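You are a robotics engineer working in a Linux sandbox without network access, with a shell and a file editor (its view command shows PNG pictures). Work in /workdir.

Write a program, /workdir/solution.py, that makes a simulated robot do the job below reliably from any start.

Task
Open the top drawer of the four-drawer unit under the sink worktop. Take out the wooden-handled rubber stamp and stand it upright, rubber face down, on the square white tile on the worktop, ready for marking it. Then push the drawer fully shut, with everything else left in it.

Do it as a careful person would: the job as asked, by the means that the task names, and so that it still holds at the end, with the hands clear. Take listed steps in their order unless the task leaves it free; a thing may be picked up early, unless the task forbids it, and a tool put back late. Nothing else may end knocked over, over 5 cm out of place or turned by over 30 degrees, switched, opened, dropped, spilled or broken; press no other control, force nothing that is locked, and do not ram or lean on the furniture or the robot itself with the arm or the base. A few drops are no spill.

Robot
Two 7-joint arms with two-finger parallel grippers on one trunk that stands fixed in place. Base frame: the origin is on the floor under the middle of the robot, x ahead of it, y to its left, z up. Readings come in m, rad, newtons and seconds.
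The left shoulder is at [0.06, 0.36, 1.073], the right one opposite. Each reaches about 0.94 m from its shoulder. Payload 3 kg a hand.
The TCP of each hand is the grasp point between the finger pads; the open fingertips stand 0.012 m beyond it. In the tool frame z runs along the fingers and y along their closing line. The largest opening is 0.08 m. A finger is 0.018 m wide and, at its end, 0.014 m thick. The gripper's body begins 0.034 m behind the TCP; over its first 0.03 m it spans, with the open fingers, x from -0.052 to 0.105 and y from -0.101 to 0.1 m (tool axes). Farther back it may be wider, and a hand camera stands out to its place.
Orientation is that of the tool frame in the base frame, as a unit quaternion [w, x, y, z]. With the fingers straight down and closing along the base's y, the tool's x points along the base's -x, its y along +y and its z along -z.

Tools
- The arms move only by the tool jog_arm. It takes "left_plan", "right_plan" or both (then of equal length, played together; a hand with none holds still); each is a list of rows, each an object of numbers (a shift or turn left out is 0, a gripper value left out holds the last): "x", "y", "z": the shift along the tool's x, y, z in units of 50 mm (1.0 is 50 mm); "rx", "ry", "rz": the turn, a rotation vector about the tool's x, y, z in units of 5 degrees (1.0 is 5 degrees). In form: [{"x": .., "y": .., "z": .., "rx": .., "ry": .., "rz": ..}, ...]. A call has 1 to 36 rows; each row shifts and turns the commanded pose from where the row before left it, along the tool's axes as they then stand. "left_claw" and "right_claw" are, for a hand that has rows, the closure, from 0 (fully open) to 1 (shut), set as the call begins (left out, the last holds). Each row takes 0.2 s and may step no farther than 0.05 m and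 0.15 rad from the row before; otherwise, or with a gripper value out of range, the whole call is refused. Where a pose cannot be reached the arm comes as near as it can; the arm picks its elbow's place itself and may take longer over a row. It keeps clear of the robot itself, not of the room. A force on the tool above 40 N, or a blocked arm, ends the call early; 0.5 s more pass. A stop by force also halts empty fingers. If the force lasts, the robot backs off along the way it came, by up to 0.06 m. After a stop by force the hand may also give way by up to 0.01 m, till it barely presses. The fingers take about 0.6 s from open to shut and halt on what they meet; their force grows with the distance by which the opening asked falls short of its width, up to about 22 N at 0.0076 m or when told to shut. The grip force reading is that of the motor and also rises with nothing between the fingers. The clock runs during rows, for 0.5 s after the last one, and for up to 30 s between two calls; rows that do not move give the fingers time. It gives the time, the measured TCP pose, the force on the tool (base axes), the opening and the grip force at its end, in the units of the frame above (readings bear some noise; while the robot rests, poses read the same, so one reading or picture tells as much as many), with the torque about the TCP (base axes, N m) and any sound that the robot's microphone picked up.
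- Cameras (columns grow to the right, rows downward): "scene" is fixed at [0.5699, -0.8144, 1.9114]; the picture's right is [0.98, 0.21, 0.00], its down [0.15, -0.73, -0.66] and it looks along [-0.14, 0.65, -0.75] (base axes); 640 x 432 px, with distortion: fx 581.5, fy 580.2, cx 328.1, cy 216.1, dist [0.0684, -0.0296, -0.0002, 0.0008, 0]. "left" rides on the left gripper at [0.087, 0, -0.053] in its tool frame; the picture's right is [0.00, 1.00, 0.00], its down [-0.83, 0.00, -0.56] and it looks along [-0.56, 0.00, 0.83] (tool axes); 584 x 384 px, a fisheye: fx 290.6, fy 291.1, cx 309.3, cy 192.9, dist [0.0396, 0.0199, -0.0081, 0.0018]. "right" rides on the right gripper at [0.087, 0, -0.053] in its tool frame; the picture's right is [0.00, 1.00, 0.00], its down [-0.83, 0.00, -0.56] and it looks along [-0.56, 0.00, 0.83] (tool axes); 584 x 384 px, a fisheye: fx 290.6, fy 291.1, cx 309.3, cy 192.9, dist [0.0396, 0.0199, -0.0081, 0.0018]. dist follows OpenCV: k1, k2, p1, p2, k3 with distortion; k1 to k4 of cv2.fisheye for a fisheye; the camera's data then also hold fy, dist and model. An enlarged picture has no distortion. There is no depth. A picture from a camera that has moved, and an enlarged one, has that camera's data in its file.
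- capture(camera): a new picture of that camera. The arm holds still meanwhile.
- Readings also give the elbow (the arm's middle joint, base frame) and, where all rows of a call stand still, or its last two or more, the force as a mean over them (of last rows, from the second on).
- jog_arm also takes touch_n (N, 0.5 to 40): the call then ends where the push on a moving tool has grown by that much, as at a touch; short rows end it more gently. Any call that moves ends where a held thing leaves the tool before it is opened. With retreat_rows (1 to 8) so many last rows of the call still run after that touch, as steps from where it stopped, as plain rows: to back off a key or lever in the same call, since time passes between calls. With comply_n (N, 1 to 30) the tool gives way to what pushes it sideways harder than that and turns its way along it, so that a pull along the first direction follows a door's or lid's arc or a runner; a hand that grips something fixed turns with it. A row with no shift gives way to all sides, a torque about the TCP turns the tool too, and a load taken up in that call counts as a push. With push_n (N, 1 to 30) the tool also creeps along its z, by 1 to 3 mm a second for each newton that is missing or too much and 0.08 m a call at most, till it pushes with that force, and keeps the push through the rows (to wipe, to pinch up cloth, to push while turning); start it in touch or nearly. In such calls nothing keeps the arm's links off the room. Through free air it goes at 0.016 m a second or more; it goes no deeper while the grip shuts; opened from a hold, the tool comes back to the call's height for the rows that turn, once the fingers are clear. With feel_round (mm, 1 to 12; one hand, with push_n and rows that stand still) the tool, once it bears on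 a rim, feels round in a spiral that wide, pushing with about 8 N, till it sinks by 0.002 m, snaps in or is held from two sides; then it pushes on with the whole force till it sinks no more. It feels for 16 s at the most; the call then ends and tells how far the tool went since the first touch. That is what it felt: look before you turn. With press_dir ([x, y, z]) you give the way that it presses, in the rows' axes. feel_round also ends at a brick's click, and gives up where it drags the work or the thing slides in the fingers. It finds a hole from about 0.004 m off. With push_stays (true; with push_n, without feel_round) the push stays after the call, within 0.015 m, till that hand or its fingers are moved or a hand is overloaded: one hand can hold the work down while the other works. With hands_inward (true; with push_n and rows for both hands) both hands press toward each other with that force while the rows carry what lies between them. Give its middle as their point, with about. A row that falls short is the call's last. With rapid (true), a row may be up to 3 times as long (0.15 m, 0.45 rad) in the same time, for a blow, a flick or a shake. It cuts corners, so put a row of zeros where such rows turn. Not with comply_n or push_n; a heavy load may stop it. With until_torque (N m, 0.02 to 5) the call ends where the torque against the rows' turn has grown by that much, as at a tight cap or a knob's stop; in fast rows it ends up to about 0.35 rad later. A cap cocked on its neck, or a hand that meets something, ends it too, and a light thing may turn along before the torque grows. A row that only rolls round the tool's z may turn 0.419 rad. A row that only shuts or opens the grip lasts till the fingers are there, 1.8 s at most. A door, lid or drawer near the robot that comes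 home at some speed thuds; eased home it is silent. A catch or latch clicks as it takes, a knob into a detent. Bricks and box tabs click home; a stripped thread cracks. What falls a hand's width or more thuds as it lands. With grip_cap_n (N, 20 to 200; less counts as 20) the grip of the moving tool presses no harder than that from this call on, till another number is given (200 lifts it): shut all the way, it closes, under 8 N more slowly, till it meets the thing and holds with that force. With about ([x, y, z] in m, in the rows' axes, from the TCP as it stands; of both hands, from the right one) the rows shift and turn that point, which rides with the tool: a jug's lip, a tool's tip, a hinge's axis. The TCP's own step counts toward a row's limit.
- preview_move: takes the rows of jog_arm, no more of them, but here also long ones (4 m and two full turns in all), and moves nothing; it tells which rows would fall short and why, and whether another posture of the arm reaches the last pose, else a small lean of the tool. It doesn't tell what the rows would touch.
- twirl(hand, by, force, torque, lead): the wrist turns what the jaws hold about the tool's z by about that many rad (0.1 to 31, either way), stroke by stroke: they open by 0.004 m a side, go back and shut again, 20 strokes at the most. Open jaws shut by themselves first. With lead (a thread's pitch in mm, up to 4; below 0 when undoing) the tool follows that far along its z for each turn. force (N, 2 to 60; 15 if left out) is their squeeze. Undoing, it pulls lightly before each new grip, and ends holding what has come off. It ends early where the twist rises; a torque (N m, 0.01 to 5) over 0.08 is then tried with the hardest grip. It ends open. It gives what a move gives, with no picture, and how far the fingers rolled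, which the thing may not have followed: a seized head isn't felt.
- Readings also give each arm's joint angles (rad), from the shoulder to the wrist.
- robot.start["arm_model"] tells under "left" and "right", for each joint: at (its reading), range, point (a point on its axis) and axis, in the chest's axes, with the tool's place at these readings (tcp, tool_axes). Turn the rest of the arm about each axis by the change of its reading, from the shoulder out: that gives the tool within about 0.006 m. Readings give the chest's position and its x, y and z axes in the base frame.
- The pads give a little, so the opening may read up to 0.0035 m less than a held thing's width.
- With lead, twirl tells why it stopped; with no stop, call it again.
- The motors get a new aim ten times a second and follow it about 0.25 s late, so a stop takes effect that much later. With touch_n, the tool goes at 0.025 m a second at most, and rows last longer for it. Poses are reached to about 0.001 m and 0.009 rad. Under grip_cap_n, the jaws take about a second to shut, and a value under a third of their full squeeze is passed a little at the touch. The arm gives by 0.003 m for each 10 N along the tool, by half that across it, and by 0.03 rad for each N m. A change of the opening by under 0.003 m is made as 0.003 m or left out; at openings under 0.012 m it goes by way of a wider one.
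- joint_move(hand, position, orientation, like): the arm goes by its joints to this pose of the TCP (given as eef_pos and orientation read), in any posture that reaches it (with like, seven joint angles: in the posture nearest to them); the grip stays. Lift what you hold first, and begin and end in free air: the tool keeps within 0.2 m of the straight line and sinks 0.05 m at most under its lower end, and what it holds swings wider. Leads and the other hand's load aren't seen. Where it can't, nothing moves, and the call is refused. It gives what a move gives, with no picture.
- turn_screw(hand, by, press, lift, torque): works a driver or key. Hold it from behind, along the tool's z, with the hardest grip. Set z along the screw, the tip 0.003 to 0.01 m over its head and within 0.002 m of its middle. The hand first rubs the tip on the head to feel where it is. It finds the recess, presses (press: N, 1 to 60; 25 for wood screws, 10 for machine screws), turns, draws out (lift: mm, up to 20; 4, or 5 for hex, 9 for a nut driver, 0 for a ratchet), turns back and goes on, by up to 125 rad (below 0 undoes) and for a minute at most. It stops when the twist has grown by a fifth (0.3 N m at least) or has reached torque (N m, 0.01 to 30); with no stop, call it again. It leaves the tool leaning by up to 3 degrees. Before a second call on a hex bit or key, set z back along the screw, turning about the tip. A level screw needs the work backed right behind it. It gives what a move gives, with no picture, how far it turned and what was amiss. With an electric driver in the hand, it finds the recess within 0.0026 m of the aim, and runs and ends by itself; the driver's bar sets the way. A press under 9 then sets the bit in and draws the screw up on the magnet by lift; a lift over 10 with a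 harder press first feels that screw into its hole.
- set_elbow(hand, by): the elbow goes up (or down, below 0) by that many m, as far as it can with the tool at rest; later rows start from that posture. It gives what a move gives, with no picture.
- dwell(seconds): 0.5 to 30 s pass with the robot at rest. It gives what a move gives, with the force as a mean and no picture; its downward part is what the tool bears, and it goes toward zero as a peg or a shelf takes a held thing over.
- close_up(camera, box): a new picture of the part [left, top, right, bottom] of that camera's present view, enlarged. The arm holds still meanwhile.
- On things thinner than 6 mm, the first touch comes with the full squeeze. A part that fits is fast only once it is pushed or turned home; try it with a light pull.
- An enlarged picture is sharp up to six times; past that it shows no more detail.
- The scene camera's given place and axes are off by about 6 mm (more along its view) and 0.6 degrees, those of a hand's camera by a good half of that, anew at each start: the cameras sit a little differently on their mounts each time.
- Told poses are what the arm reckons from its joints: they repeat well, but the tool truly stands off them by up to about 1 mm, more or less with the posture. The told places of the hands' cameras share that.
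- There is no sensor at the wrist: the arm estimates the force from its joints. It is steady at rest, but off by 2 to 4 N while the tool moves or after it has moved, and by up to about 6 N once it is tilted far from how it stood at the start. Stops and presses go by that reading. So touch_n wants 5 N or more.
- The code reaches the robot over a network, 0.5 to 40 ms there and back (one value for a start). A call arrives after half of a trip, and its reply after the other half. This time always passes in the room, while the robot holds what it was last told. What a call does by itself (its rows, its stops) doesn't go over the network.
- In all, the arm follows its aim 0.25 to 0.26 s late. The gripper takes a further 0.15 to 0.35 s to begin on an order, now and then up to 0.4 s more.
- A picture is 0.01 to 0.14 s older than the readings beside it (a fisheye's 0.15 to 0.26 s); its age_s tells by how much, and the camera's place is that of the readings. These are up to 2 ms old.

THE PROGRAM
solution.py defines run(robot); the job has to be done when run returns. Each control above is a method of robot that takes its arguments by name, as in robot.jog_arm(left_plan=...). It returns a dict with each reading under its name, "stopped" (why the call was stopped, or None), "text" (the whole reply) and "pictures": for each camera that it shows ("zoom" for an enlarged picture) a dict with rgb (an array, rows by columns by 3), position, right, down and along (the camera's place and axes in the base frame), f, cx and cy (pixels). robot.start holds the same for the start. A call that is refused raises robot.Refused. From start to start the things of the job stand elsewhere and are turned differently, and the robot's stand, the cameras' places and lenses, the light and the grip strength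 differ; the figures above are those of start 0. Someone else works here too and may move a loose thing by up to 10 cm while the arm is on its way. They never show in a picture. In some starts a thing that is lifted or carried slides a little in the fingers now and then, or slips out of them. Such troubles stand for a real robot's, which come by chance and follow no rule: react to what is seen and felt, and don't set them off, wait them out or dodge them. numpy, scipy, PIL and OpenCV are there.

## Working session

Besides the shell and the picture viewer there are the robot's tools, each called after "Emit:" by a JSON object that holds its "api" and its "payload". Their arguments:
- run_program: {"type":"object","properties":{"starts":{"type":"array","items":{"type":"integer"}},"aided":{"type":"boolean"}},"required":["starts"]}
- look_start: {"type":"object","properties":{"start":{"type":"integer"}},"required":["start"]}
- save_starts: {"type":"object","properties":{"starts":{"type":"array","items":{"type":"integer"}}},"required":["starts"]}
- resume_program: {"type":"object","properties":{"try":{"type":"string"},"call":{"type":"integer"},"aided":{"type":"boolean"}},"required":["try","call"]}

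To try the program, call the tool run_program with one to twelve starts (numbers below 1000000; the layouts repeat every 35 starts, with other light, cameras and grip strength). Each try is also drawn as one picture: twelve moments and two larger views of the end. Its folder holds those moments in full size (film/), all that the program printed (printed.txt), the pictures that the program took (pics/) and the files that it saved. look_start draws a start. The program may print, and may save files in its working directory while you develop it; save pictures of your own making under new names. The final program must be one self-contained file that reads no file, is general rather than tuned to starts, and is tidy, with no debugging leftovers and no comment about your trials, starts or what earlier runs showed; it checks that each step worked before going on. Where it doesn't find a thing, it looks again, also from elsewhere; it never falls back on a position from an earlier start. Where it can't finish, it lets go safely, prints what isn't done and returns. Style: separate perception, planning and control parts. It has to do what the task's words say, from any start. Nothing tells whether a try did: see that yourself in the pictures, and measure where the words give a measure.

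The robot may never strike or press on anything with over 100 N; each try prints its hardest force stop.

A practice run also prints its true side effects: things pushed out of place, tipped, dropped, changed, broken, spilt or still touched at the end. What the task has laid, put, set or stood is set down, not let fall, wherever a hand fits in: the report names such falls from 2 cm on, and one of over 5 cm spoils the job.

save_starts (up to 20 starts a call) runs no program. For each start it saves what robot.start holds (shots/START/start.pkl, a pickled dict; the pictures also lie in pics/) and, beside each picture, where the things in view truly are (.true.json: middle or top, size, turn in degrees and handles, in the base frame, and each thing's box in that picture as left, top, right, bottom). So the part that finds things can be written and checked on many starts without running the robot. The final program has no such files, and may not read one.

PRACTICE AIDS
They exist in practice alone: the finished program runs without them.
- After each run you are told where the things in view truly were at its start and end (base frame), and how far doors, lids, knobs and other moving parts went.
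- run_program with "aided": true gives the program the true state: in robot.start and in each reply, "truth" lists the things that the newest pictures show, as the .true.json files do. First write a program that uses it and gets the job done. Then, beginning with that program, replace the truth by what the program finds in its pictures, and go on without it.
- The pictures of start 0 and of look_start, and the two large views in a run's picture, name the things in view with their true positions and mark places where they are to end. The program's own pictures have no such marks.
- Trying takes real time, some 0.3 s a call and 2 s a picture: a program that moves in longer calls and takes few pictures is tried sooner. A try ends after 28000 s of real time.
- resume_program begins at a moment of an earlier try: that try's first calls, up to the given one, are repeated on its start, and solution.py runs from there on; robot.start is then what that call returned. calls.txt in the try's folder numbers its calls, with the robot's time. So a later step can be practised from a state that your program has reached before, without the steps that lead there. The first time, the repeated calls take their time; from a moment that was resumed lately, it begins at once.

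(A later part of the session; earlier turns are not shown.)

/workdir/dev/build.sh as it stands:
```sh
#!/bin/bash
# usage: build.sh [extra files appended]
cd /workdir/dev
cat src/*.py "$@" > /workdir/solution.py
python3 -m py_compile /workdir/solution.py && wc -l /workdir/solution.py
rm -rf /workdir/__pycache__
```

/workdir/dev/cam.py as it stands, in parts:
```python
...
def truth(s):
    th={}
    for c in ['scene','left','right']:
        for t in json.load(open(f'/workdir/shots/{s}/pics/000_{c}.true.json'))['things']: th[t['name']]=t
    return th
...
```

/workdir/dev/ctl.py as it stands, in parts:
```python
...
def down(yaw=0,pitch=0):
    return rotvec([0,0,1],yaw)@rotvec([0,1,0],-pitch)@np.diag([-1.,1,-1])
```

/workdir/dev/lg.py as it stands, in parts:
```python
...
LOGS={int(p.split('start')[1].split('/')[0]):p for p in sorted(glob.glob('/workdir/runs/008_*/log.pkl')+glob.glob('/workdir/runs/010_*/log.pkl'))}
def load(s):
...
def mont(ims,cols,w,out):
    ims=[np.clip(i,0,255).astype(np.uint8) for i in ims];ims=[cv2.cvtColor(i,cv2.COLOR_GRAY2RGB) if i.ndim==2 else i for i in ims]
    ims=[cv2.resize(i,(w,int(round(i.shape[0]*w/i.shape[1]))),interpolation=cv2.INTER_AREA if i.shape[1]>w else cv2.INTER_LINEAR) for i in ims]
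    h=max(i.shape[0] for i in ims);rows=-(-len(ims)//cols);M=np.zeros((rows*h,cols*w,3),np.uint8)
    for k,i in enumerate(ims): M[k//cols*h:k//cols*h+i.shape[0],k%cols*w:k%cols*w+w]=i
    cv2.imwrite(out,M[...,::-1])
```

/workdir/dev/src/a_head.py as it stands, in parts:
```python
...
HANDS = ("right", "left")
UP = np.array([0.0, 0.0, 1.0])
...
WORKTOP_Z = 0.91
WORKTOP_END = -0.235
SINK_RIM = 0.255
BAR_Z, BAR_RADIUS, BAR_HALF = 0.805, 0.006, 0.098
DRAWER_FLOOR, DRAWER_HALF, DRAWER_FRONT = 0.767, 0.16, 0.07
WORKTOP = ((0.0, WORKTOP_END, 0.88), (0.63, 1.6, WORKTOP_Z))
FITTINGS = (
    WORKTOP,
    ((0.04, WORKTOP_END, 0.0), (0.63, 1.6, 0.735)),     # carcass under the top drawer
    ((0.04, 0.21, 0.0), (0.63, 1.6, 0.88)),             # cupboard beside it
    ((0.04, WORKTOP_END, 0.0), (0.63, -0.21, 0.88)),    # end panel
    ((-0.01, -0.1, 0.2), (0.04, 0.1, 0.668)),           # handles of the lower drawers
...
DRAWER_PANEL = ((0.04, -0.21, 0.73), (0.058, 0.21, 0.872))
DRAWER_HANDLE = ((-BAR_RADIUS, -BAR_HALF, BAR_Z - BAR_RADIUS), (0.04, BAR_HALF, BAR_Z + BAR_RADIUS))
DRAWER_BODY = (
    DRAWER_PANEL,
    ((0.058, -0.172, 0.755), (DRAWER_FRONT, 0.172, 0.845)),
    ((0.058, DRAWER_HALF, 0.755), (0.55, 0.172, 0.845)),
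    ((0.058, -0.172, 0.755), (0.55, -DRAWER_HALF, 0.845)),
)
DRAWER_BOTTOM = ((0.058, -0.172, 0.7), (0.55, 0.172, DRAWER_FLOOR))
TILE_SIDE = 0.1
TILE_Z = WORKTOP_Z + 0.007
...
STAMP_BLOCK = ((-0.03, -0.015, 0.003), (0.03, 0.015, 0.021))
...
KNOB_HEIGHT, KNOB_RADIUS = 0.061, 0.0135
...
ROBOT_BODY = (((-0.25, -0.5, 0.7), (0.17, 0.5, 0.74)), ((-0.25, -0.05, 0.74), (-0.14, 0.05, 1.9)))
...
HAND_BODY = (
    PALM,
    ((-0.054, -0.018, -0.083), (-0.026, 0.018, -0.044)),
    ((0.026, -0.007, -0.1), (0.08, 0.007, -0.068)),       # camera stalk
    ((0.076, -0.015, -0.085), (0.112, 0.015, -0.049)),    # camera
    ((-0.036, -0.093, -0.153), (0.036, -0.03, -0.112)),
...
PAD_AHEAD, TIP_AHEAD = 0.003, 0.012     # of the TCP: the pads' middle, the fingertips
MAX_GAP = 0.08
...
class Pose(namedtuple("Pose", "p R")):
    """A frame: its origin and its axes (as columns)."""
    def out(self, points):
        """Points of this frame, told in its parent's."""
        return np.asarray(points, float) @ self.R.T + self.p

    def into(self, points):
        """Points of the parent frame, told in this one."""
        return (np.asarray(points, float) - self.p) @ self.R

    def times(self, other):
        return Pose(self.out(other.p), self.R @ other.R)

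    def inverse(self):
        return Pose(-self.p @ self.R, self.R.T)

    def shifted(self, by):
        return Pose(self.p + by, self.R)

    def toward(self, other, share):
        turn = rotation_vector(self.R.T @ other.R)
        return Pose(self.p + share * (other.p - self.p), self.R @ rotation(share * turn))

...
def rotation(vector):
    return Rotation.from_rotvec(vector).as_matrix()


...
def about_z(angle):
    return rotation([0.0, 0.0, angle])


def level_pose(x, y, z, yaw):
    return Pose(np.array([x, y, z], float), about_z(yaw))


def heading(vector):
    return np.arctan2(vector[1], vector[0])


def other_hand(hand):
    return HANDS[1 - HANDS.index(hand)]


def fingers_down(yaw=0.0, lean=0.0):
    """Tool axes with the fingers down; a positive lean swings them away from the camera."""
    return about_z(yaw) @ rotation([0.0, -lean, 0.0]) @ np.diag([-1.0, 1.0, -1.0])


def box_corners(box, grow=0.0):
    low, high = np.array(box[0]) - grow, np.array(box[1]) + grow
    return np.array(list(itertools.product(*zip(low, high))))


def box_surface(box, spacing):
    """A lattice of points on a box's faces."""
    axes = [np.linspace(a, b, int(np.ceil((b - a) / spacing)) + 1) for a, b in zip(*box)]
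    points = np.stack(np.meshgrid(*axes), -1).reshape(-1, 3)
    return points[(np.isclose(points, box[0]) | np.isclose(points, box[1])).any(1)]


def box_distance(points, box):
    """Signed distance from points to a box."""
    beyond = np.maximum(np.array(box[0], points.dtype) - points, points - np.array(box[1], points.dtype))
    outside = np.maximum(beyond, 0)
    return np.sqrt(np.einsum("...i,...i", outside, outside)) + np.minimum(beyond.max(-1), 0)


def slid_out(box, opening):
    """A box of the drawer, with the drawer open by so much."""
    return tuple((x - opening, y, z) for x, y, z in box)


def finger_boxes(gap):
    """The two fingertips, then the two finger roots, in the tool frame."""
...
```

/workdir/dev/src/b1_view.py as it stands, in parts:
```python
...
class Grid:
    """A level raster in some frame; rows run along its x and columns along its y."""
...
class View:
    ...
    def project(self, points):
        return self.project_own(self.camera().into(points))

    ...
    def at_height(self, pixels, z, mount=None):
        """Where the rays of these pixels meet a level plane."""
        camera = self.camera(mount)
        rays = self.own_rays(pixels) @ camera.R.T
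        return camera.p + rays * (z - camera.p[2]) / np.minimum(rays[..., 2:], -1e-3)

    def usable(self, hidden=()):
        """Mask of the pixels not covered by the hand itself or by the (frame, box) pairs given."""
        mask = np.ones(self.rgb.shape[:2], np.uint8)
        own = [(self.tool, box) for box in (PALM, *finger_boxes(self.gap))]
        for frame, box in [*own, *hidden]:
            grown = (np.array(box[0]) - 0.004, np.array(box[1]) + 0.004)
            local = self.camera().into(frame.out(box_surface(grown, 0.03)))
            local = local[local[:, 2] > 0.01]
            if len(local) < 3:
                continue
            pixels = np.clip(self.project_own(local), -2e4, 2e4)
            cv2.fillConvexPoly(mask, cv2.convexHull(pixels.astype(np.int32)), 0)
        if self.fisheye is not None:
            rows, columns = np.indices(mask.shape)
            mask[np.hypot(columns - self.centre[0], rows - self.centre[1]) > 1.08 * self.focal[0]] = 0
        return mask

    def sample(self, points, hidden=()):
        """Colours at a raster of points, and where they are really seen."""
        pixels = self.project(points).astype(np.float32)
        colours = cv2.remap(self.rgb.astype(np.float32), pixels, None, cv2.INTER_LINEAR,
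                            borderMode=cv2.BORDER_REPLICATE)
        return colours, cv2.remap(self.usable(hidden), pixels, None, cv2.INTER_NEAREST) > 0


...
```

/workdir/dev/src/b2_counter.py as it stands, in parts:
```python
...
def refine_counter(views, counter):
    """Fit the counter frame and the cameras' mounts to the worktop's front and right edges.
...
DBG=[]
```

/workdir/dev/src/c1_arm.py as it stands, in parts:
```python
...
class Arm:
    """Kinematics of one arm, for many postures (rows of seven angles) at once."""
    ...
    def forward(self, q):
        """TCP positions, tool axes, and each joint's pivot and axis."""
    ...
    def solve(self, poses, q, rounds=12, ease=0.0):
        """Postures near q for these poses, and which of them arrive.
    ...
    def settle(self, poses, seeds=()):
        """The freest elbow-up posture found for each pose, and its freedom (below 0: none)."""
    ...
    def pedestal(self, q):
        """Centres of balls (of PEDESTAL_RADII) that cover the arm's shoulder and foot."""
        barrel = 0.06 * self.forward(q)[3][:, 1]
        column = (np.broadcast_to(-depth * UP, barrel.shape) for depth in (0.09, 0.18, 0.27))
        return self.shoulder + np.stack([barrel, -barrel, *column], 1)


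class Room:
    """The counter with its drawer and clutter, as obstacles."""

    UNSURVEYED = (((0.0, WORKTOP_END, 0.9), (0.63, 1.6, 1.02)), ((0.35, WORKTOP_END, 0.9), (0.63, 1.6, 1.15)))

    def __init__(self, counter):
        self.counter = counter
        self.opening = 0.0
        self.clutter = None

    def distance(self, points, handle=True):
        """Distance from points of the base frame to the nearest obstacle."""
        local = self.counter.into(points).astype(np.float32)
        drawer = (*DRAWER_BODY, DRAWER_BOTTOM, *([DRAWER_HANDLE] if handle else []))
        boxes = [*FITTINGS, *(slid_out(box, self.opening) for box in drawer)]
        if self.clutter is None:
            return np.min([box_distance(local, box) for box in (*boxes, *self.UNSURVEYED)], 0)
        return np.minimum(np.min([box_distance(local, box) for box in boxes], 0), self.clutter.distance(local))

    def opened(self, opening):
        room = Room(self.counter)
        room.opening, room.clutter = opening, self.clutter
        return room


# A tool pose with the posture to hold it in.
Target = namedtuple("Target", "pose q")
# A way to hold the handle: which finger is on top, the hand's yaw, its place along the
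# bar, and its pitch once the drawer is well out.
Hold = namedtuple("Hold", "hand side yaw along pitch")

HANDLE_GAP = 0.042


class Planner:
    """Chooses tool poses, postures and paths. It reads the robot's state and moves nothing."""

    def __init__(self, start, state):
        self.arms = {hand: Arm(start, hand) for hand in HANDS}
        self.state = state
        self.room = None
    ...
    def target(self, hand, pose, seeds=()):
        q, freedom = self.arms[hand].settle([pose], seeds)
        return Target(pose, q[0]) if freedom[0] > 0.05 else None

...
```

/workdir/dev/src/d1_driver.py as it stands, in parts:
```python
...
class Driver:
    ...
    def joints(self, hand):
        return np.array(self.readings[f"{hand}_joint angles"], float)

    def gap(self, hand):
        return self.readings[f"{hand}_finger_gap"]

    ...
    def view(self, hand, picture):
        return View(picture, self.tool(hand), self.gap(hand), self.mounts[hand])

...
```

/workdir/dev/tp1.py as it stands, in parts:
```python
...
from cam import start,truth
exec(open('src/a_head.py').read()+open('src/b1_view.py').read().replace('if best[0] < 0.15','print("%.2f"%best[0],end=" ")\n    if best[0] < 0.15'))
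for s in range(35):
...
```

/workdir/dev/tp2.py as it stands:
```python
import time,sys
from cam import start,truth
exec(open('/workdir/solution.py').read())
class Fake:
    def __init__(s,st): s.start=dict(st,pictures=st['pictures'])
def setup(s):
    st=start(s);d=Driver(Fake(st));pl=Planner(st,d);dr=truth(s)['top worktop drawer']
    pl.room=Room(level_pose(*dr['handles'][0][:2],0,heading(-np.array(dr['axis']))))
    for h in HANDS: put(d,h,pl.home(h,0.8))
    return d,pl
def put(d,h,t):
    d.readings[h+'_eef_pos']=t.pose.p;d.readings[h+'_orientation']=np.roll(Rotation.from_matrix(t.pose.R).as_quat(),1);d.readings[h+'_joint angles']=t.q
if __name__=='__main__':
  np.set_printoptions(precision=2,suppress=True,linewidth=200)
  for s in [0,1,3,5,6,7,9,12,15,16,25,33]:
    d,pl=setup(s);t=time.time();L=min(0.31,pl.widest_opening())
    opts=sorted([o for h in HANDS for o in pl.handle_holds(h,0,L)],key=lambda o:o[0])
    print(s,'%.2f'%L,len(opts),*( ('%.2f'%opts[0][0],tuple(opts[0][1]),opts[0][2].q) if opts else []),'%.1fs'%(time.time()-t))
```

View /tmp/m.png

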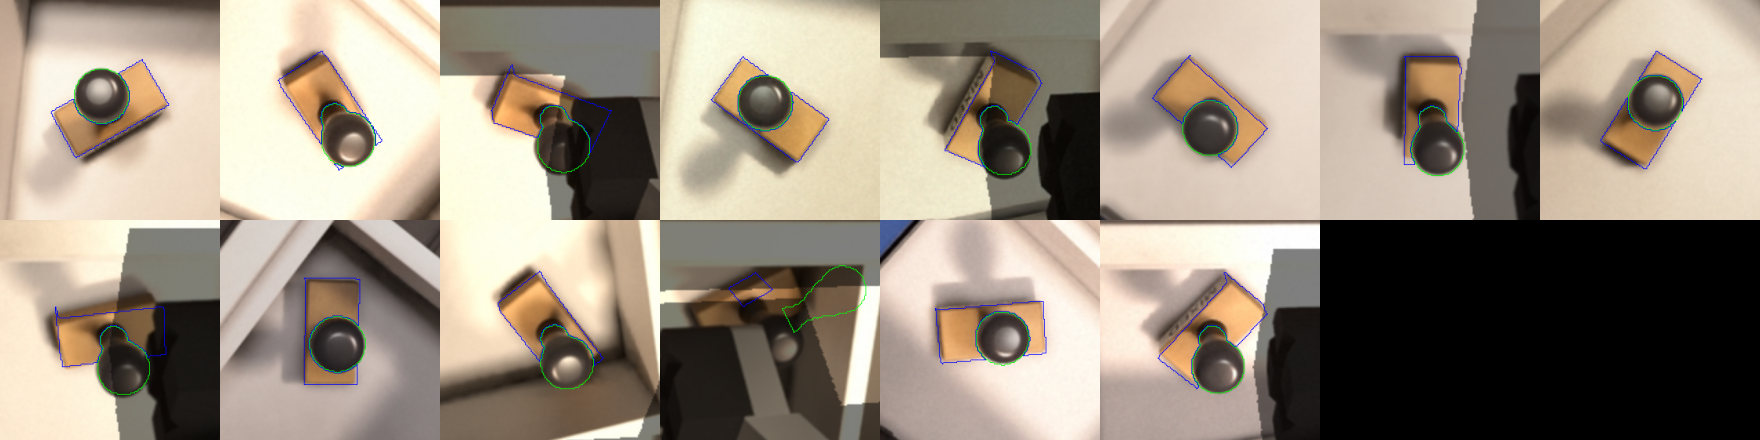

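```bash
cd /workdir/dev
python3 - <<'EOF'
p='src/c1_arm.py';s=open(p).read()
a=s.index('class Room:')
s=s[:a]+'''class Room:
    """The counter with its drawer and clutter, as obstacles."""

    UNSURVEYED = (((0.0, WORKTOP_END, 0.9), (0.63, 1.6, 1.02)), ((0.35, WORKTOP_END, 0.9), (0.63, 1.6, 1.15)))

    def __init__(self, counter, opening=0.0, clutter=None):
        self.counter, self.opening, self.clutter = counter, opening, clutter

    def opened(self, opening):
        return Room(self.counter, opening, self.clutter)

    def distance(self, points, handle=True):
        """Distance from points of the base frame to the nearest obstacle."""
        local = self.counter.into(points).astype(np.float32)
        drawer = (*DRAWER_BODY, DRAWER_BOTTOM, *([DRAWER_HANDLE] if handle else []))
        boxes = [*FITTINGS, *(slid_out(box, self.opening) for box in drawer)]
        if self.clutter is None:
            return np.min([box_distance(local, box) for box in (*boxes, *self.UNSURVEYED)], 0)
        return np.minimum(np.min([box_distance(local, box) for box in boxes], 0), self.clutter.distance(local))

    def screens(self):
        """The (frame, box) pairs that can hide what lies in the drawer."""
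        return [(self.counter, box) for box in (WORKTOP, *(slid_out(box, self.opening) for box in DRAWER_BODY))]

    def support_at(self, view, pixel, tile):
        """The height of the tile, worktop or drawer floor under a low thing seen at that pixel; or None."""
        point = view.at_height(pixel, WORKTOP_Z + 0.015)
        if tile is not None and np.abs(tile.into(point)[:2]).max() < TILE_SIDE / 2:
            return TILE_Z
        x, y, _ = self.counter.into(point)
        if x > 0 and WORKTOP_END < y < SINK_RIM + 0.05:
            return WORKTOP_Z
        x, y, _ = self.counter.into(view.at_height(pixel, DRAWER_FLOOR + 0.015))
        if DRAWER_FRONT < x + self.opening < DRAWER_BOTTOM[1][0] and abs(y) < DRAWER_HALF + 0.005:
            return DRAWER_FLOOR
        return None


# A tool pose with the posture to hold it in.
Target = namedtuple("Target", "pose q")
# A way to hold the handle: which finger is on top, the hand's yaw, its place along the
# bar, and its pitch once the drawer is well out.
Hold = namedtuple("Hold", "hand side yaw along pitch")
# A way to slide the drawer from one opening to another.
Stroke = namedtuple("Stroke", "cost hold first last entry")
# A way to take the stamp: the grip's pose, the stamp in the tool's frame, the way in.
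Pick = namedtuple("Pick", "cost hand lean grip held entry")

HANDLE_GAP, STAMP_GAP = 0.042, 0.052
ROLL_OPENING = 0.09     # from here outward the hand on the handle may be pitched
CARRY_Z = 0.97          # the lowest that the stamp's face is carried
HOVER = 0.07            # over a grip or a set-down, for a last look


class Candidates:
    """Paths of one arm, followed pose by pose side by side. Each keeps its worst margins."""

    def __init__(self, planner, hand, q, alive):
        self.planner, self.hand, self.q = planner, hand, np.array(q)
        self.alive = np.array(alive)
        self.freedom, self.hand_room, self.arm_room = np.full((3, len(self.q)), np.inf)

    def step(self, poses, gap, room=None, handle=True, held=None):
        live = np.flatnonzero(self.alive)
        if len(live) == 0:
            return
        planner, arm, poses = self.planner, self.planner.arms[self.hand], [poses[i] for i in live]
        q, arrived = arm.solve(poses, self.q[live], rounds=16, ease=0.5)
        self.q[live] = q
        for worst, margin in ((self.freedom, np.where(arrived, arm.freedom(q), -1.0)),
                              (self.hand_room, planner.hand_clearance(poses, gap, room, handle, held)),
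                              (self.arm_room, planner.arm_clearance(self.hand, poses, q, room))):
            worst[live] = np.minimum(worst[live], margin)
        self.alive &= (self.freedom > 0.1) & (self.hand_room > 0.004) & (self.arm_room > 0.015)

    def costs(self, wanted_room):
        risk = (2 * np.maximum(0.5 - self.freedom, 0) + 1.2 * np.maximum(1 - self.hand_room / wanted_room, 0)
                + 20 * np.maximum(0.06 - self.arm_room, 0))
        return np.where(self.alive, risk, np.inf)


class Planner:
    """Chooses tool poses, postures and paths. It reads the robot's state and moves nothing.

    One arm works at a time, with the other one parked.
    """

    def __init__(self, start, state):
        self.arms = {hand: Arm(start, hand) for hand in HANDS}
        self.state = state
        self.room = None
        self.body = np.vstack([box_surface(box, 0.016) for box in HAND_BODY])
        self.parked = {hand: self.home(hand, 0.8) for hand in HANDS}

    # ---- clearances ----

    def hand_clearance(self, poses, gap, room=None, handle=True, held=None):
        """Clearance from the room of the hand, and of the stamp if it is held."""
        parts = [self.body, *(box_surface(box, 0.015) for box in finger_boxes(gap))]
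        if held is not None:
            parts.append(held.out(box_surface(STAMP_BLOCK, 0.02)))
        local = np.vstack(parts)
        return (room or self.room).distance(np.array([pose.out(local) for pose in poses]), handle).min(1)

    def arm_clearance(self, hand, poses, q, room=None, beside=None):
        """Clearance of the links from the room, and of links and hand from the robot itself."""
        arm, other, radii = self.arms[hand], self.arms[other_hand(hand)], Arm.BALL_RADII
        beside = beside or self.parked[other_hand(hand)]
        balls = arm.balls(q)
        corners = np.vstack([box_corners(box) for box in (*HAND_BODY, *finger_boxes(MAX_GAP))])
        points = np.concatenate([balls, [pose.out(corners) for pose in poses]], 1)
        sizes = np.r_[radii, np.zeros(len(corners))]
        least = np.min([(box_distance(points, box) - sizes).min(1) for box in ROBOT_BODY], 0)
        theirs = np.vstack([other.balls(beside.q[None])[0], other.pedestal(beside.q[None])[0],
                            beside.pose.out([[0.0, 0.0, -0.06]])])
        gaps = np.linalg.norm(points[:, :, None] - theirs, axis=3) - np.r_[radii, Arm.PEDESTAL_RADII, 0.12]
        least = np.minimum(least, (gaps.min(2) - sizes).min(1))
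        gaps = np.linalg.norm(points[:, 5:, None] - arm.pedestal(q)[:, None], axis=3) - Arm.PEDESTAL_RADII
        least = np.minimum(least, (gaps.min(2) - sizes[5:]).min(1))
        room = room or self.room
        return np.minimum(least, (room.distance(balls) - radii).min(1)) if room else least

    def clearance(self, hand, poses, q, gap=MAX_GAP, beside=None):
        least = self.arm_clearance(hand, poses, q, beside=beside)
        return np.minimum(least, self.hand_clearance(poses, gap)) if self.room else least

    # ---- moves through free air ----

    def here(self, hand):
        return Target(self.state.tool(hand), self.state.joints(hand))

    def home(self, hand, outward=0.0, lean=0.0):
        """A pose high in front of the arm's own shoulder, swung outward by that angle."""
        shoulder = self.arms[hand].shoulder
        yaw = outward * np.sign(shoulder[1])
        pose = Pose(shoulder + about_z(yaw) @ [0.33, 0.0, 0.22], fingers_down(yaw, lean))
        return Target(pose, self.arms[hand].settle([pose])[0][0])

    def sweep_clearance(self, hand, first, last):
        """Least clearance while the joints go evenly from one posture to another."""
        q = np.linspace(first, last, 16)[1:]
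        tcp, tool, _, _ = self.arms[hand].forward(q)
        return self.clearance(hand, list(map(Pose, tcp, tool)), q, self.state.gap(hand),
                              self.here(other_hand(hand))).min()

    def route(self, hand, goal):
        """Targets that take the arm by its joints to the goal, clear of everything; or None."""
        here = self.here(hand)
        ends = self.clearance(hand, [here.pose, goal.pose], np.array([here.q, goal.q]), self.state.gap(hand),
                              self.here(other_hand(hand)))
        needed = min(0.03, max(ends.min() - 0.003, 0.005))

        def above(target):
            pose = target.pose.shifted([-0.03, 0.0, 0.12])
            q, arrived = self.arms[hand].solve([pose], target.q, rounds=20)
            return Target(pose, q[0]) if arrived[0] else None

        leave, arrive, home = above(here), above(goal), self.home(hand)
        for stops in ([], [leave], [arrive], [leave, arrive], [home], [leave, home], [home, arrive],
                      [leave, home, arrive]):
            chain = [here, *stops, goal]
            if all(stop is not None for stop in stops) and all(
                    self.sweep_clearance(hand, a.q, b.q) > needed for a, b in zip(chain, chain[1:])):
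                return chain[1:]
        return None

    def looks(self, hand, point, distance, azimuth, zenith, roll=0.0):
        """Targets that aim the hand's camera at a point, the nearest to the wished view first.

        The camera looks along the azimuth and leans by zenith from straight down.
        """
        wishes, poses = [], []
        for farther, aside, flatter, rolled in itertools.product(
                (0.0, 0.06, 0.13, 0.22), (0.0, 0.3, -0.3, 0.6, -0.6), (0.0, 0.2, -0.2, 0.4, 0.6), (0.0, 0.35, -0.35)):
            axes = (about_z(azimuth + aside) @ rotation([0.0, -zenith - flatter, 0.0])
                    @ np.array([[0.0, 1.0, 0.0], [1.0, 0.0, 0.0], [0.0, 0.0, -1.0]]) @ about_z(roll + rolled))
            camera = Pose(point - (distance + farther) * axes[:, 2], axes)
            poses.append(camera.times(self.state.camera_on_tool[hand].inverse()))
            wishes.append(5 * farther + abs(aside) + 1.5 * abs(flatter) + 1.2 * abs(rolled))
        q, freedom = self.arms[hand].settle(poses)
        cost = np.array(wishes) + 2 * np.maximum(0.35 - freedom, 0)
        for i in np.argsort(cost):
            if freedom[i] > 0.15 and self.clearance(hand, [poses[i]], q[[i]])[0] > 0.04:
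                yield Target(poses[i], q[i])

    def bearing(self, hand, point):
        """The azimuth of a point as seen from the arm's shoulder."""
        return heading(point - self.arms[hand].shoulder)

    def nearer_first(self, point):
        return sorted(HANDS, key=lambda hand: np.linalg.norm(point - self.arms[hand].shoulder))

'''
open(p,'w').write(s)
p='src/b1_view.py';s=open(p).read()
s=s.replace("(np.array(box[0]) - 0.004, np.array(box[1]) + 0.004)","(np.array(box[0]) - 0.003, np.array(box[1]) + 0.003)")
open(p,'w').write(s)
EOF
cat > src/c2_drawer.py <<'EOF'
    # ---- the drawer ----

    def handle_pose(self, hold, opening, pitched):
        """The tool pose that holds the handle with the drawer open by so much.

        The worktop's edge allows only a level hand on the shut drawer. Farther out the hand
        may be pitched about the bar, which keeps it off the robot's own platform.
        """
        level = np.array([[0.0, 0.0, 1.0], [hold.side, 0.0, 0.0], [0.0, hold.side, 0.0]])
        axes = rotation([0.0, max(hold.pitch * pitched, 0.08), 0.0]) @ about_z(hold.yaw) @ level
        grip = np.array([-opening, hold.along, BAR_Z])
        return self.room.counter.times(Pose(grip - PAD_AHEAD * axes[:, 2], axes))

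    def handle_approach(self, hold, opening):
        """The poses from free air down to the handle."""
        grip = self.handle_pose(hold, opening, opening > ROLL_OPENING)
        back = grip.shifted(-np.interp(opening, (0.0, 0.1), (0.065, 0.035)) * grip.R[:, 2])
        above = back.shifted(np.interp(opening, (0.0, 0.15), (0.2, 0.11)) * UP)
        return [above, above.toward(back, 0.5), back, grip]

    @staticmethod
    def legs(first, last):
        """A stroke's straight parts: (from, to, whether the hand is pitched)."""
        if (first > ROLL_OPENING) == (last > ROLL_OPENING):
            return [(first, last, first > ROLL_OPENING)]
        return [(first, ROLL_OPENING, first > ROLL_OPENING), (ROLL_OPENING, last, last > ROLL_OPENING)]

    def stroke_poses(self, hold, first, last):
        """(opening, pose) all the way from the entry, through the slide, back to free air."""
        return [*((first, pose) for pose in self.handle_approach(hold, first)[:-1]),
                *((opening, self.handle_pose(hold, opening, pitched))
                  for begin, end, pitched in self.legs(first, last) for opening in np.linspace(begin, end, 4)),
                *((last, pose) for pose in self.handle_approach(hold, last)[-2::-1])]

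    def widest_opening(self):
        """How far the drawer can come out without nearing the robot's platform."""
        corners = np.vstack([box_corners(DRAWER_PANEL), box_corners(DRAWER_HANDLE)])
        spare = self.room.counter.out(corners)[:, 0].min() - ROBOT_BODY[0][1][0] - 0.04
        return min(spare / self.room.counter.R[0, 0], 0.42)

    def strokes(self, lasts):
        """The ways to slide the drawer to one of these openings, the best first. The first is wished."""
        found, first = [], self.room.opening
        seeds = [[1.0, 0.7, -0.1, 2.0, -2.0, 1.2, roll] for roll in (1.3, -1.7)]
        for hand, last in itertools.product(HANDS, lasts):
            if last > self.widest_opening():
                continue
            holds = [Hold(hand, *choice) for choice in itertools.product(
                (1, -1), (0.0, 0.22, -0.22, 0.44, -0.44), (0.0, 0.045, -0.045), (0.0, 0.5, 0.8))]
            stages = list(zip(*(self.stroke_poses(hold, first, last) for hold in holds)))
            q, freedom = self.arms[hand].settle([pose for _, pose in stages[3]], seeds)
            for stage in stages[2::-1]:
                q, _ = self.arms[hand].solve([pose for _, pose in stage], q)
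            paths = Candidates(self, hand, q, freedom > 0)
            for stage in stages:
                paths.step([pose for _, pose in stage], HANDLE_GAP, self.room.opened(stage[0][0]), handle=False)
            for i, (hold, risk) in enumerate(zip(holds, paths.costs(0.016))):
                cost = risk + 0.4 * abs(hold.yaw) + 2 * abs(hold.along) + 0.2 * hold.pitch + 10 * abs(last - lasts[0])
                found.append(Stroke(cost, hold, first, last, Target(stages[0][i][1], q[i])))
        return best_first(found)

    # ---- the stamp ----

    def picks(self, hand, stamp):
        """The ways this hand can come down on the stamp's knob, the best first."""
        ways = list(itertools.product(np.radians(15) * np.arange(24), (0.0, 0.2, -0.2, 0.4, -0.4, -0.6, -0.8, -1.0, -1.2)))
        relative = [Pose(KNOB_HEIGHT * UP - PAD_AHEAD * axes[:, 2], axes)
                    for axes in (fingers_down(*way) for way in ways)]
        grips = [stamp.times(pose) for pose in relative]
        fit = np.array([abs(grip.R[2, 1]) < 0.4 and grip.R[2, 2] < -0.3 for grip in grips])
        fit &= self.hand_clearance(grips, STAMP_GAP) > 0.004
        q, freedom = self.arms[hand].settle(grips)
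        paths = Candidates(self, hand, q, fit & (freedom > 0))
        rise = max(CARRY_Z + KNOB_HEIGHT - stamp.out(KNOB_HEIGHT * UP)[2], 0.1)
        for height in (0.0, 0.03, HOVER, (HOVER + rise) / 2, rise):
            entries = [grip.shifted(height * UP) for grip in grips]
            paths.step(entries, STAMP_GAP)
        return best_first([
            Pick(risk + 0.4 * abs(lean) + max(lean - 0.2, 0), hand, lean, grip, pose.inverse(), Target(entry, posture))
            for risk, (_, lean), grip, pose, entry, posture
            in zip(paths.costs(0.02), ways, grips, relative, entries, paths.q)])

    def carries(self, hand, begin, held, goal):
        """Paths that take the held stamp from a target to hover upright over a point, the best first."""
        axis = begin.pose.R @ held.R[:, 2]
        righted = Rotation.align_vectors([UP], [axis])[0].as_matrix() @ begin.pose.R
        routes, wishes = [], []
        for turn, height in itertools.product(np.radians(15) * np.arange(-14, 15), (0.0, 0.04, 0.09)):
            axes = about_z(turn) @ righted
            end = Pose(goal - axes @ held.p, axes)
            level = end.p[2] + CARRY_Z + height - goal[2]
            first, last = np.r_[begin.pose.p[:2], level], np.r_[end.p[:2], level]
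            routes.append([Pose(first, begin.pose.R).toward(Pose(first, righted), 0.5),
                           *(Pose(first + share * (last - first), about_z(share * turn) @ righted)
                             for share in np.linspace(0, 1, 8)),
                           end.shifted(HOVER * UP), end.shifted(0.03 * UP), end])
            wishes.append(0.1 * abs(turn) + 4 * height)
        paths = Candidates(self, hand, np.tile(begin.q, (len(routes), 1)),
                           self.hand_clearance([route[-1] for route in routes], STAMP_GAP) > 0.01)
        for number, stage in enumerate(zip(*routes)):
            paths.step(stage, STAMP_GAP, held=held if number < len(routes[0]) - 2 else None)
        return best_first([(risk + wish, route[:-2]) for risk, wish, route in zip(paths.costs(0.03), wishes, routes)])

    def transfers(self, stamp, goal):
        """(pick, carry path) for the ways that one grip can take the stamp to a point, the best first."""
        found = []
        for hand in HANDS:
            set_down = {}
            for pick in self.picks(hand, level_pose(*goal, 0.0)):
                set_down.setdefault(pick.lean, pick.cost)
            if set_down:
                found += [(pick.cost + set_down.get(pick.lean, np.inf), pick) for pick in self.picks(hand, stamp)]
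        for _, pick in best_first(found)[:8]:
            for _, path in self.carries(pick.hand, pick.entry, pick.held, goal)[:1]:
                yield pick, path

    def resting_places(self, tile):
        """Free points of the worktop to stand the stamp on between two grips, the roomiest first."""
        xs, ys = np.meshgrid(np.arange(0.08, 0.2, 0.02), np.arange(WORKTOP_END + 0.08, SINK_RIM - 0.08, 0.02))
        local = np.stack([xs.ravel(), ys.ravel(), np.full(xs.size, WORKTOP_Z)], 1)
        points = self.room.counter.out(local)
        room = np.minimum(self.room.clutter.distance(local + 0.03 * UP), np.linalg.norm(points - tile.p, axis=1) - 0.07)
        chosen = []
        for i in np.argsort(0.3 * local[:, 0] + 0.1 * np.abs(local[:, 1]) - np.minimum(room, 0.13)):
            if room[i] > 0.045 and all(np.linalg.norm(points[i] - point) > 0.07 for point in chosen):
                chosen.append(points[i])
        return chosen


def best_first(options):
    """The options whose cost, their first item, is finite; the cheapest first."""
    return sorted((option for option in options if np.isfinite(option[0])), key=lambda option: option[0])


EOF
./build.sh; cat > t3.py <<'EOF'
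from tp2 import *
import lg,pickle
np.set_printoptions(precision=2,suppress=True,linewidth=200)
class Cl:
    def distance(s,l):
        r=[]
        for x,y,rad,top in((.318,-.163,.045,1.03),(.478,.117,.06,1.15),(.518,-.145,.06,1.15),(.118,.157,.06,.96)):
            r.append(np.hypot(np.maximum(np.hypot(l[...,0]-x,l[...,1]-y)-rad,0),np.maximum(l[...,2]-top,0)))
        return np.min(r,0)
if __name__=='__main__':
  rng=np.random.default_rng(0)
  for s in map(int,sys.argv[1:]):
    d,pl=setup(s);pl.room.clutter=Cl();t=time.time();st=pl.strokes((0.3,0.26,0.22));t1=time.time()
    pl.room.opening=st[0].last;back=pl.strokes((0.0,))
    T=truth(s)['blank tile'];goal=np.r_[T['centre'][:2],TILE_Z];stamp=pl.room.counter.times(level_pose(rng.uniform(.11,.136)-pl.room.opening,rng.uniform(.02,.135),DRAWER_FLOOR,rng.uniform(0,3)))
    t2=time.time();tr=next(pl.transfers(stamp,goal),None);t3=time.time();o=''
    if tr is None:
        for p in pl.resting_places(level_pose(*goal,0))[:3]:
            a=next(pl.transfers(stamp,p),None);b=next(pl.transfers(level_pose(*p,0),goal),None)
            o+=' via %s %s %s'%(pl.room.counter.into(p)[:2],a and (a[0].hand,a[0].lean),b and (b[0].hand,b[0].lean,round(b[0].cost,2)))
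            if a and b: break
    print(s,'L %.2f cost %.2f %s back %.2f (%.1fs)'%(st[0].last,st[0].cost,st[0].hold.hand,back[0].cost,t1-t),tr and (tr[0].hand,tr[0].lean,'%.2f'%tr[0].cost),o,'%.1fs'%(time.time()-t2),flush=True)
EOF
(python3 t3.py $(seq 0 17) > /tmp/a.txt 2>&1 & python3 t3.py $(seq 18 34) > /tmp/b.txt 2>&1; wait; cat /tmp/a.txt /tmp/b.txt)
```

```text
1160 /workdir/solution.py
0 L 0.22 cost 0.98 left back 0.18 (5.5s) ('right', -0.2, '0.56')  2.9s
1 L 0.30 cost 0.32 right back 0.32 (5.2s) None  via [ 0.08 -0.02] None ('right', -0.6, np.float64(0.24)) via [0.18 0.  ] None ('left', -0.8, np.float64(0.32)) via [ 0.08 -0.1 ] None ('right', -0.6, np.float64(0.24)) 11.2s
2 L 0.26 cost 1.14 right back 0.74 (5.8s) ('right', 0.2, '1.03')  2.2s
3 L 0.26 cost 1.76 left back 1.35 (3.6s) None  via [ 0.16 -0.15] None ('right', 0.0, np.float64(0.0)) via [ 0.08 -0.15] None ('right', 0.0, np.float64(0.0)) via [0.18 0.02] None ('right', 0.0, np.float64(0.0)) 14.5s
4 L 0.30 cost 0.80 right back 0.80 (5.3s) ('right', 0.2, '0.08')  2.0s
5 L 0.22 cost 0.89 right back 0.09 (4.7s) None  via [ 0.08 -0.06] None ('right', 0.0, np.float64(0.0)) via [ 0.08 -0.14] None ('right', 0.0, np.float64(0.0)) via [ 0.16 -0.14] None ('right', 0.0, np.float64(0.0)) 13.7s
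6 L 0.22 cost 1.65 right back 0.85 (5.2s) None  via [ 0.08 -0.04] ('right', 0.0) ('left', -0.6, np.float64(0.24)) 8.0s
7 L 0.30 cost 1.50 left back 1.50 (4.8s) ('right', 0.0, '0.72')  2.5s
8 L 0.22 cost 1.22 left back 0.42 (5.7s) None  via [ 0.08 -0.04] ('right', 0.0) ('right', -0.8, np.float64(0.32)) 7.3s
9 L 0.30 cost 0.15 right back 0.15 (5.2s) ('right', 0.4, '1.50')  2.1s
10 L 0.22 cost 1.65 right back 0.85 (5.5s) ('right', 0.0, '0.72')  3.2s
11 L 0.30 cost 0.80 right back 0.80 (5.6s) ('right', 0.0, '0.28')  3.0s
12 L 0.26 cost 0.64 left back 0.24 (4.4s) None  via [ 0.08 -0.04] None ('left', 0.0, np.float64(0.0)) via [ 0.08 -0.11] None ('left', -0.4, np.float64(0.16)) via [ 0.14 -0.07] None ('left', 0.2, np.float64(0.08)) 12.9s
13 L 0.22 cost 1.22 left back 0.42 (5.2s) None  via [ 0.08 -0.04] ('right', 0.0) ('right', -0.8, np.float64(0.32)) 6.3s
14 L 0.22 cost 1.22 left back 0.42 (5.2s) ('left', -0.4, '1.73')  2.0s
15 L 0.30 cost 0.25 left back 0.25 (5.0s) ('left', 0.0, '0.00')  2.7s
16 L 0.30 cost 0.80 left back 0.80 (4.5s) None  via [ 0.08 -0.04] None ('right', -0.8, np.float64(0.32)) via [ 0.08 -0.11] None ('right', -0.8, np.float64(0.32)) via [ 0.14 -0.08] None ('right', -0.8, np.float64(0.32)) 9.8s
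17 L 0.22 cost 1.65 right back 0.85 (5.2s) None  via [ 0.08 -0.04] None ('left', -0.6, np.float64(0.24)) via [ 0.08 -0.11] None ('left', -0.6, np.float64(0.24)) via [ 0.14 -0.08] None ('left', -0.6, np.float64(0.24)) 18.0s
18 L 0.30 cost 0.71 left back 0.71 (5.7s) ('right', -0.8, '1.63')  2.0s
19 L 0.22 cost 1.65 right back 0.85 (5.4s) None  via [0.08 0.04] None ('right', 0.0, np.float64(0.0)) via [0.18 0.02] None ('left', 0.0, np.float64(0.0)) via [ 0.18 -0.15] None ('right', 0.0, np.float64(0.0)) 20.2s
20 L 0.30 cost 0.23 left back 0.23 (5.6s) ('right', 0.2, '1.03')  2.8s
21 L 0.22 cost 1.22 left back 0.42 (5.3s) None  via [ 0.08 -0.06] None ('right', -0.6, np.float64(0.24)) via [ 0.08 -0.13] None ('right', -0.6, np.float64(0.24)) via [ 0.16 -0.13] None ('right', -0.6, np.float64(0.24)) 15.1s
22 L 0.30 cost 0.71 left back 0.71 (5.0s) ('right', -0.6, '0.38')  1.8s
23 L 0.30 cost 0.23 right back 0.23 (5.1s) None  via [ 0.08 -0.02] None ('right', -0.4, np.float64(0.16)) via [0.18 0.  ] None ('right', -0.8, np.float64(0.42)) via [ 0.08 -0.1 ] None ('right', -0.4, np.float64(0.16)) 12.2s
24 L 0.22 cost 1.65 right back 0.85 (5.2s) ('right', 0.0, '0.72')  3.3s
25 L 0.30 cost 0.15 left back 0.15 (5.4s) ('right', -0.4, '0.94')  2.1s
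26 L 0.30 cost 0.80 right back 0.80 (5.7s) ('right', 0.0, '0.44')  3.1s
27 L 0.30 cost 0.15 right back 0.15 (5.7s) ('right', -0.6, '1.08')  3.7s
28 L 0.22 cost 1.22 left back 0.42 (5.6s) ('right', -0.2, '0.78')  2.3s
29 L 0.30 cost 0.23 left back 0.23 (5.1s) ('right', 0.2, '0.43')  2.2s
30 L 0.26 cost 1.14 right back 0.74 (5.8s) None  via [0.08 0.  ] None ('right', 0.2, np.float64(0.08)) via [0.16 0.02] None ('right', -0.4, np.float64(0.16)) via [ 0.08 -0.08] None ('right', 0.2, np.float64(0.08)) 16.4s
31 L 0.22 cost 1.22 left back 0.42 (5.2s) ('left', -0.4, '1.72')  2.0s
32 L 0.30 cost 0.15 right back 0.15 (4.9s) ('left', -0.4, '0.20')  1.9s
33 L 0.30 cost 0.15 left back 0.15 (4.0s) ('left', 0.2, '0.08')  2.4s
34 L 0.30 cost 0.23 left back 0.23 (5.3s) None  via [ 0.08 -0.04] None ('left', -0.8, np.float64(0.32)) via [ 0.08 -0.11] None ('left', -0.8, np.float64(0.32)) via [ 0.14 -0.08] None ('left', -0.8, np.float64(0.32)) 9.5s
```

```bash
cd /workdir/dev && cat > t13.py <<'EOF'
from t3 import *
for s,L in((1,.3),(5,.22),(16,.3)):
  d,pl=setup(s);pl.room.clutter=Cl();pl.room.opening=L
  for X,Y in((.11,.13),(.12,.05),(.135,.13)):
    stamp=pl.room.counter.times(level_pose(X-L,Y,DRAWER_FLOOR,0.13))
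    goal=pl.room.counter.out([0.08,-0.04,WORKTOP_Z])
    for h in HANDS:
        P=pl.picks(h,stamp)
        print(s,X,Y,h,len(P),[(round(float(p.cost),2),p.lean,round(np.degrees(heading(pl.room.counter.R.T@p.grip.R[:,0]))),len(pl.carries(h,p.entry,p.held,goal))) for p in P[:4]])
EOF
python3 t13.py
```

```text
1 0.11 0.13 right 0 []
1 0.11 0.13 left 0 []
1 0.12 0.05 right 19 [(0.12, 0.2, -8, 0), (0.12, -0.2, 172, 0), (0.24, -0.6, 157, 1), (0.39, -0.2, -173, 0)]
1 0.12 0.05 left 25 [(0.12, 0.2, -8, 39), (0.12, -0.2, 172, 50), (0.24, -0.6, 157, 37), (0.39, -0.2, -173, 47)]
1 0.135 0.13 right 0 []
1 0.135 0.13 left 0 []
5 0.11 0.13 right 0 []
5 0.11 0.13 left 0 []
5 0.12 0.05 right 8 [(0.43, -0.2, 172, 54), (0.7, -0.2, -173, 57), (0.72, 0.0, -173, 54), (0.72, 0.0, 172, 51)]
5 0.12 0.05 left 8 [(0.43, -0.2, 172, 30), (0.7, -0.2, -173, 30), (0.72, 0.0, -173, 44), (0.72, 0.0, 172, 44)]
5 0.135 0.13 right 0 []
5 0.135 0.13 left 0 []
16 0.11 0.13 right 0 []
16 0.11 0.13 left 0 []
16 0.12 0.05 right 25 [(0.12, 0.2, -8, 54), (0.12, -0.2, 172, 64), (0.24, -0.6, 157, 51), (0.39, -0.2, -173, 64)]
16 0.12 0.05 left 24 [(0.12, 0.2, -8, 0), (0.12, -0.2, 172, 0), (0.24, -0.6, 157, 0), (0.39, -0.2, -173, 0)]
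16 0.135 0.13 right 0 []
16 0.135 0.13 left 0 []
```

```bash
cd /workdir/dev && cat > t14.py <<'EOF'
from lg import *
import re,json
known={}
for s in LOGS:
    log=load(s);T=log['T']
    if 'rubber stamp' in T: known[s]=(T['rubber stamp'],T['top worktop drawer']['now'])
for p in glob.glob('/workdir/runs/004_start*/log.pkl'):
    s=int(p.split('start')[1].split('/')[0]);l=pickle.load(open(p,'rb'))
    if 'd' in l:
        T={t['name']:t for t in l['d']['truth']}
        if 'rubber stamp' in T: known[s]=(T['rubber stamp'],T['top worktop drawer']['now'])
out={}
for s,(t,L) in sorted(known.items()):
    dr=truth(s)['top worktop drawer'];C=level_pose(*dr['handles'][0][:2],0,heading(-np.array(dr['axis'])));p=C.into(t['centre'])
    out[s]=(p[0]+L,p[1],np.radians(t['yaw'])-heading(C.R[:,0]));print(s,'%.3f %.3f %.0f'%(*out[s][:2],np.degrees(out[s][2])),end=' | ')
pickle.dump(out,open('stamps.pkl','wb'))
log=load(9);refine_counter(log['survey'],log['counter']);ims=[]
for v in (log['bar1'],log['survey'][1]):
    im=v.rgb.astype(np.float32)*2;im=cv2.resize(im,None,fx=2,fy=2)
    for b,c in zip(finger_boxes(v.gap),((0,255,0),)*2+((255,0,0),)*2):
        cv2.polylines(im,[cv2.convexHull((2*v.project(v.tool.out(box_corners(b)))).astype(np.int32))],True,c,1)
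    ims.append(im[600:])
mont(ims,1,1168,'/tmp/m.png')
EOF
python3 t14.py
```

```text
0 0.126 0.090 34 | 1 0.111 0.140 -31 | 2 0.134 0.086 -24 | 3 0.107 0.118 125 | 5 0.114 0.132 117 | 6 0.126 0.037 -43 | 7 0.133 0.124 14 | 8 0.118 0.134 47 | 9 0.127 0.063 69 | 10 0.112 0.020 115 | 11 0.109 0.039 132 | 12 0.119 0.030 45 | 15 0.133 0.060 -26 | 16 0.134 0.031 -3 | 18 0.133 0.057 103 | 
```

View /tmp/m.png

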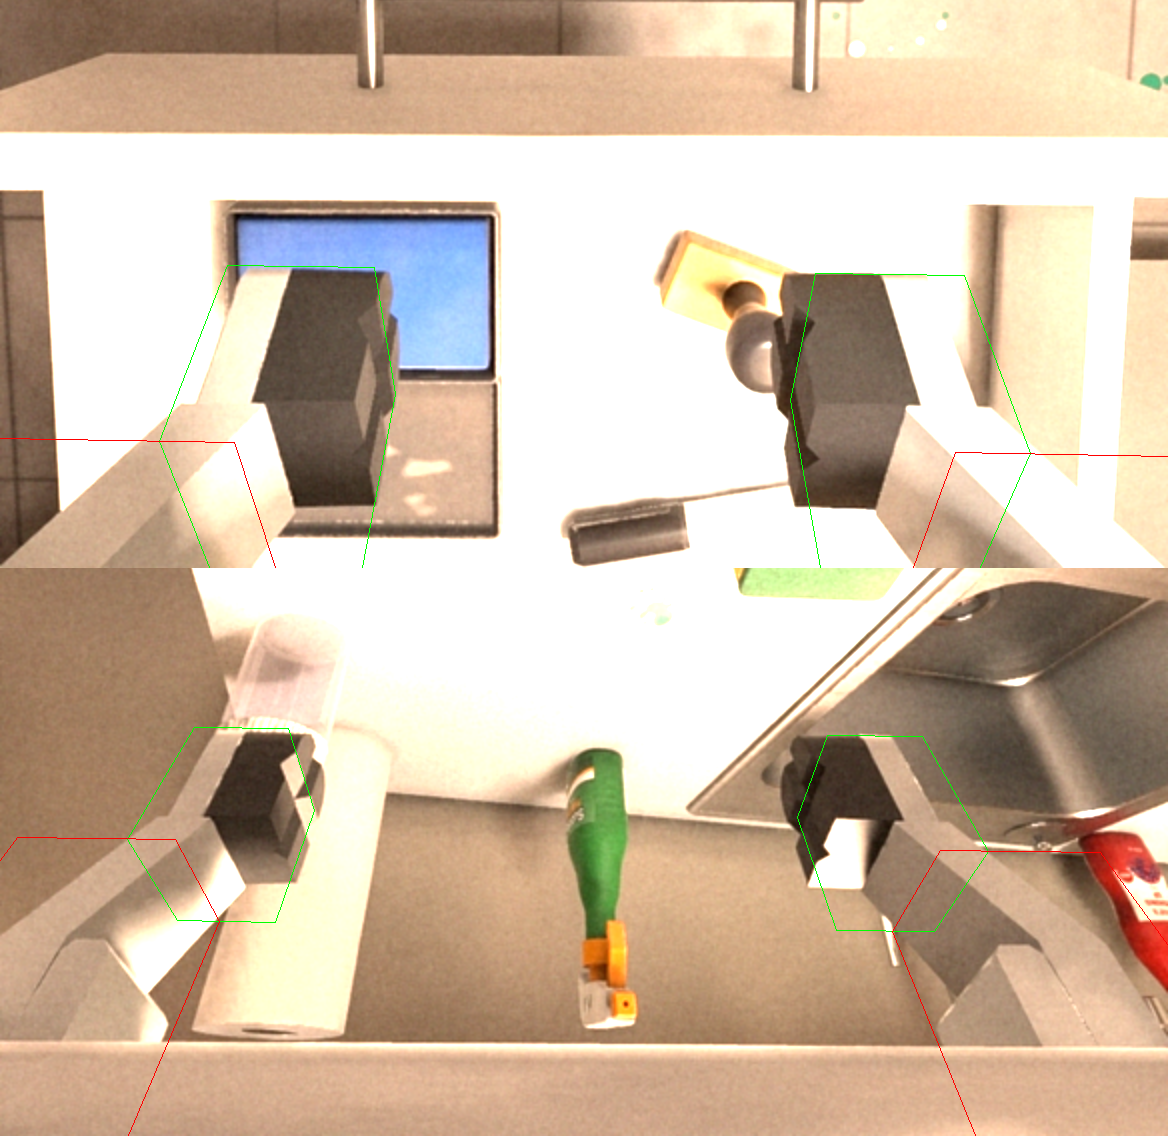

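```bash
cd /workdir/dev && cat > t15.py <<'EOF'
from lg import *
ims=[]
for s in (9,18):
  log=load(s);c=refine_counter(log['survey'],log['counter']);T=log['T']['top worktop drawer'];L=T['now'];print(T)
  for k,z in (('drawer',DRAWER_FLOOR),('drawer',0.845),('bar1',0.845)):
    g=Grid(c,(-L+0.02,-L+0.24),(-0.23,0.23),z,0.0005);col,seen=log[k].sample(g.points())
    for y in (-.2,-.18,-.16,.16,.18,.2): col[::8,int((y+.23)/.0005)]=(255,0,0)
    for x in (.04,.06,.08): col[int((x-.02)/.0005),::8]=(255,0,0)
    ims.append(col);print(k,c.into(log[k].camera().p)+[L,0,0])
mont([ims[i] for i in(0,3,1,4,2,5)],2,920,'/tmp/m.png')
EOF
python3 t15.py
```

```text
{'name': 'top worktop drawer', 'centre': [0.716, 0.063, 0.788], 'handles': [[0.47, 0.063, 0.805]], 'moves': 'slides', 'axis': [-1.0, 0.0, 0.0], 'now': 0.3103, 'shut_open': [0.0, 0.475]}
drawer [ 0.0841 -0.0649  1.125 ]
drawer [ 0.0841 -0.0649  1.125 ]
bar1 [-0.036  -0.0011  1.1644]
{'name': 'top worktop drawer', 'centre': [0.58, -0.086, 0.788], 'handles': [[0.333, -0.086, 0.805]], 'moves': 'slides', 'axis': [-1.0, 0.0, 0.0], 'now': 0.2965, 'shut_open': [0.0, 0.475]}
drawer [0.1443 0.0207 1.1356]
drawer [0.1443 0.0207 1.1356]
bar1 [-0.0353 -0.0031  1.1611]
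```

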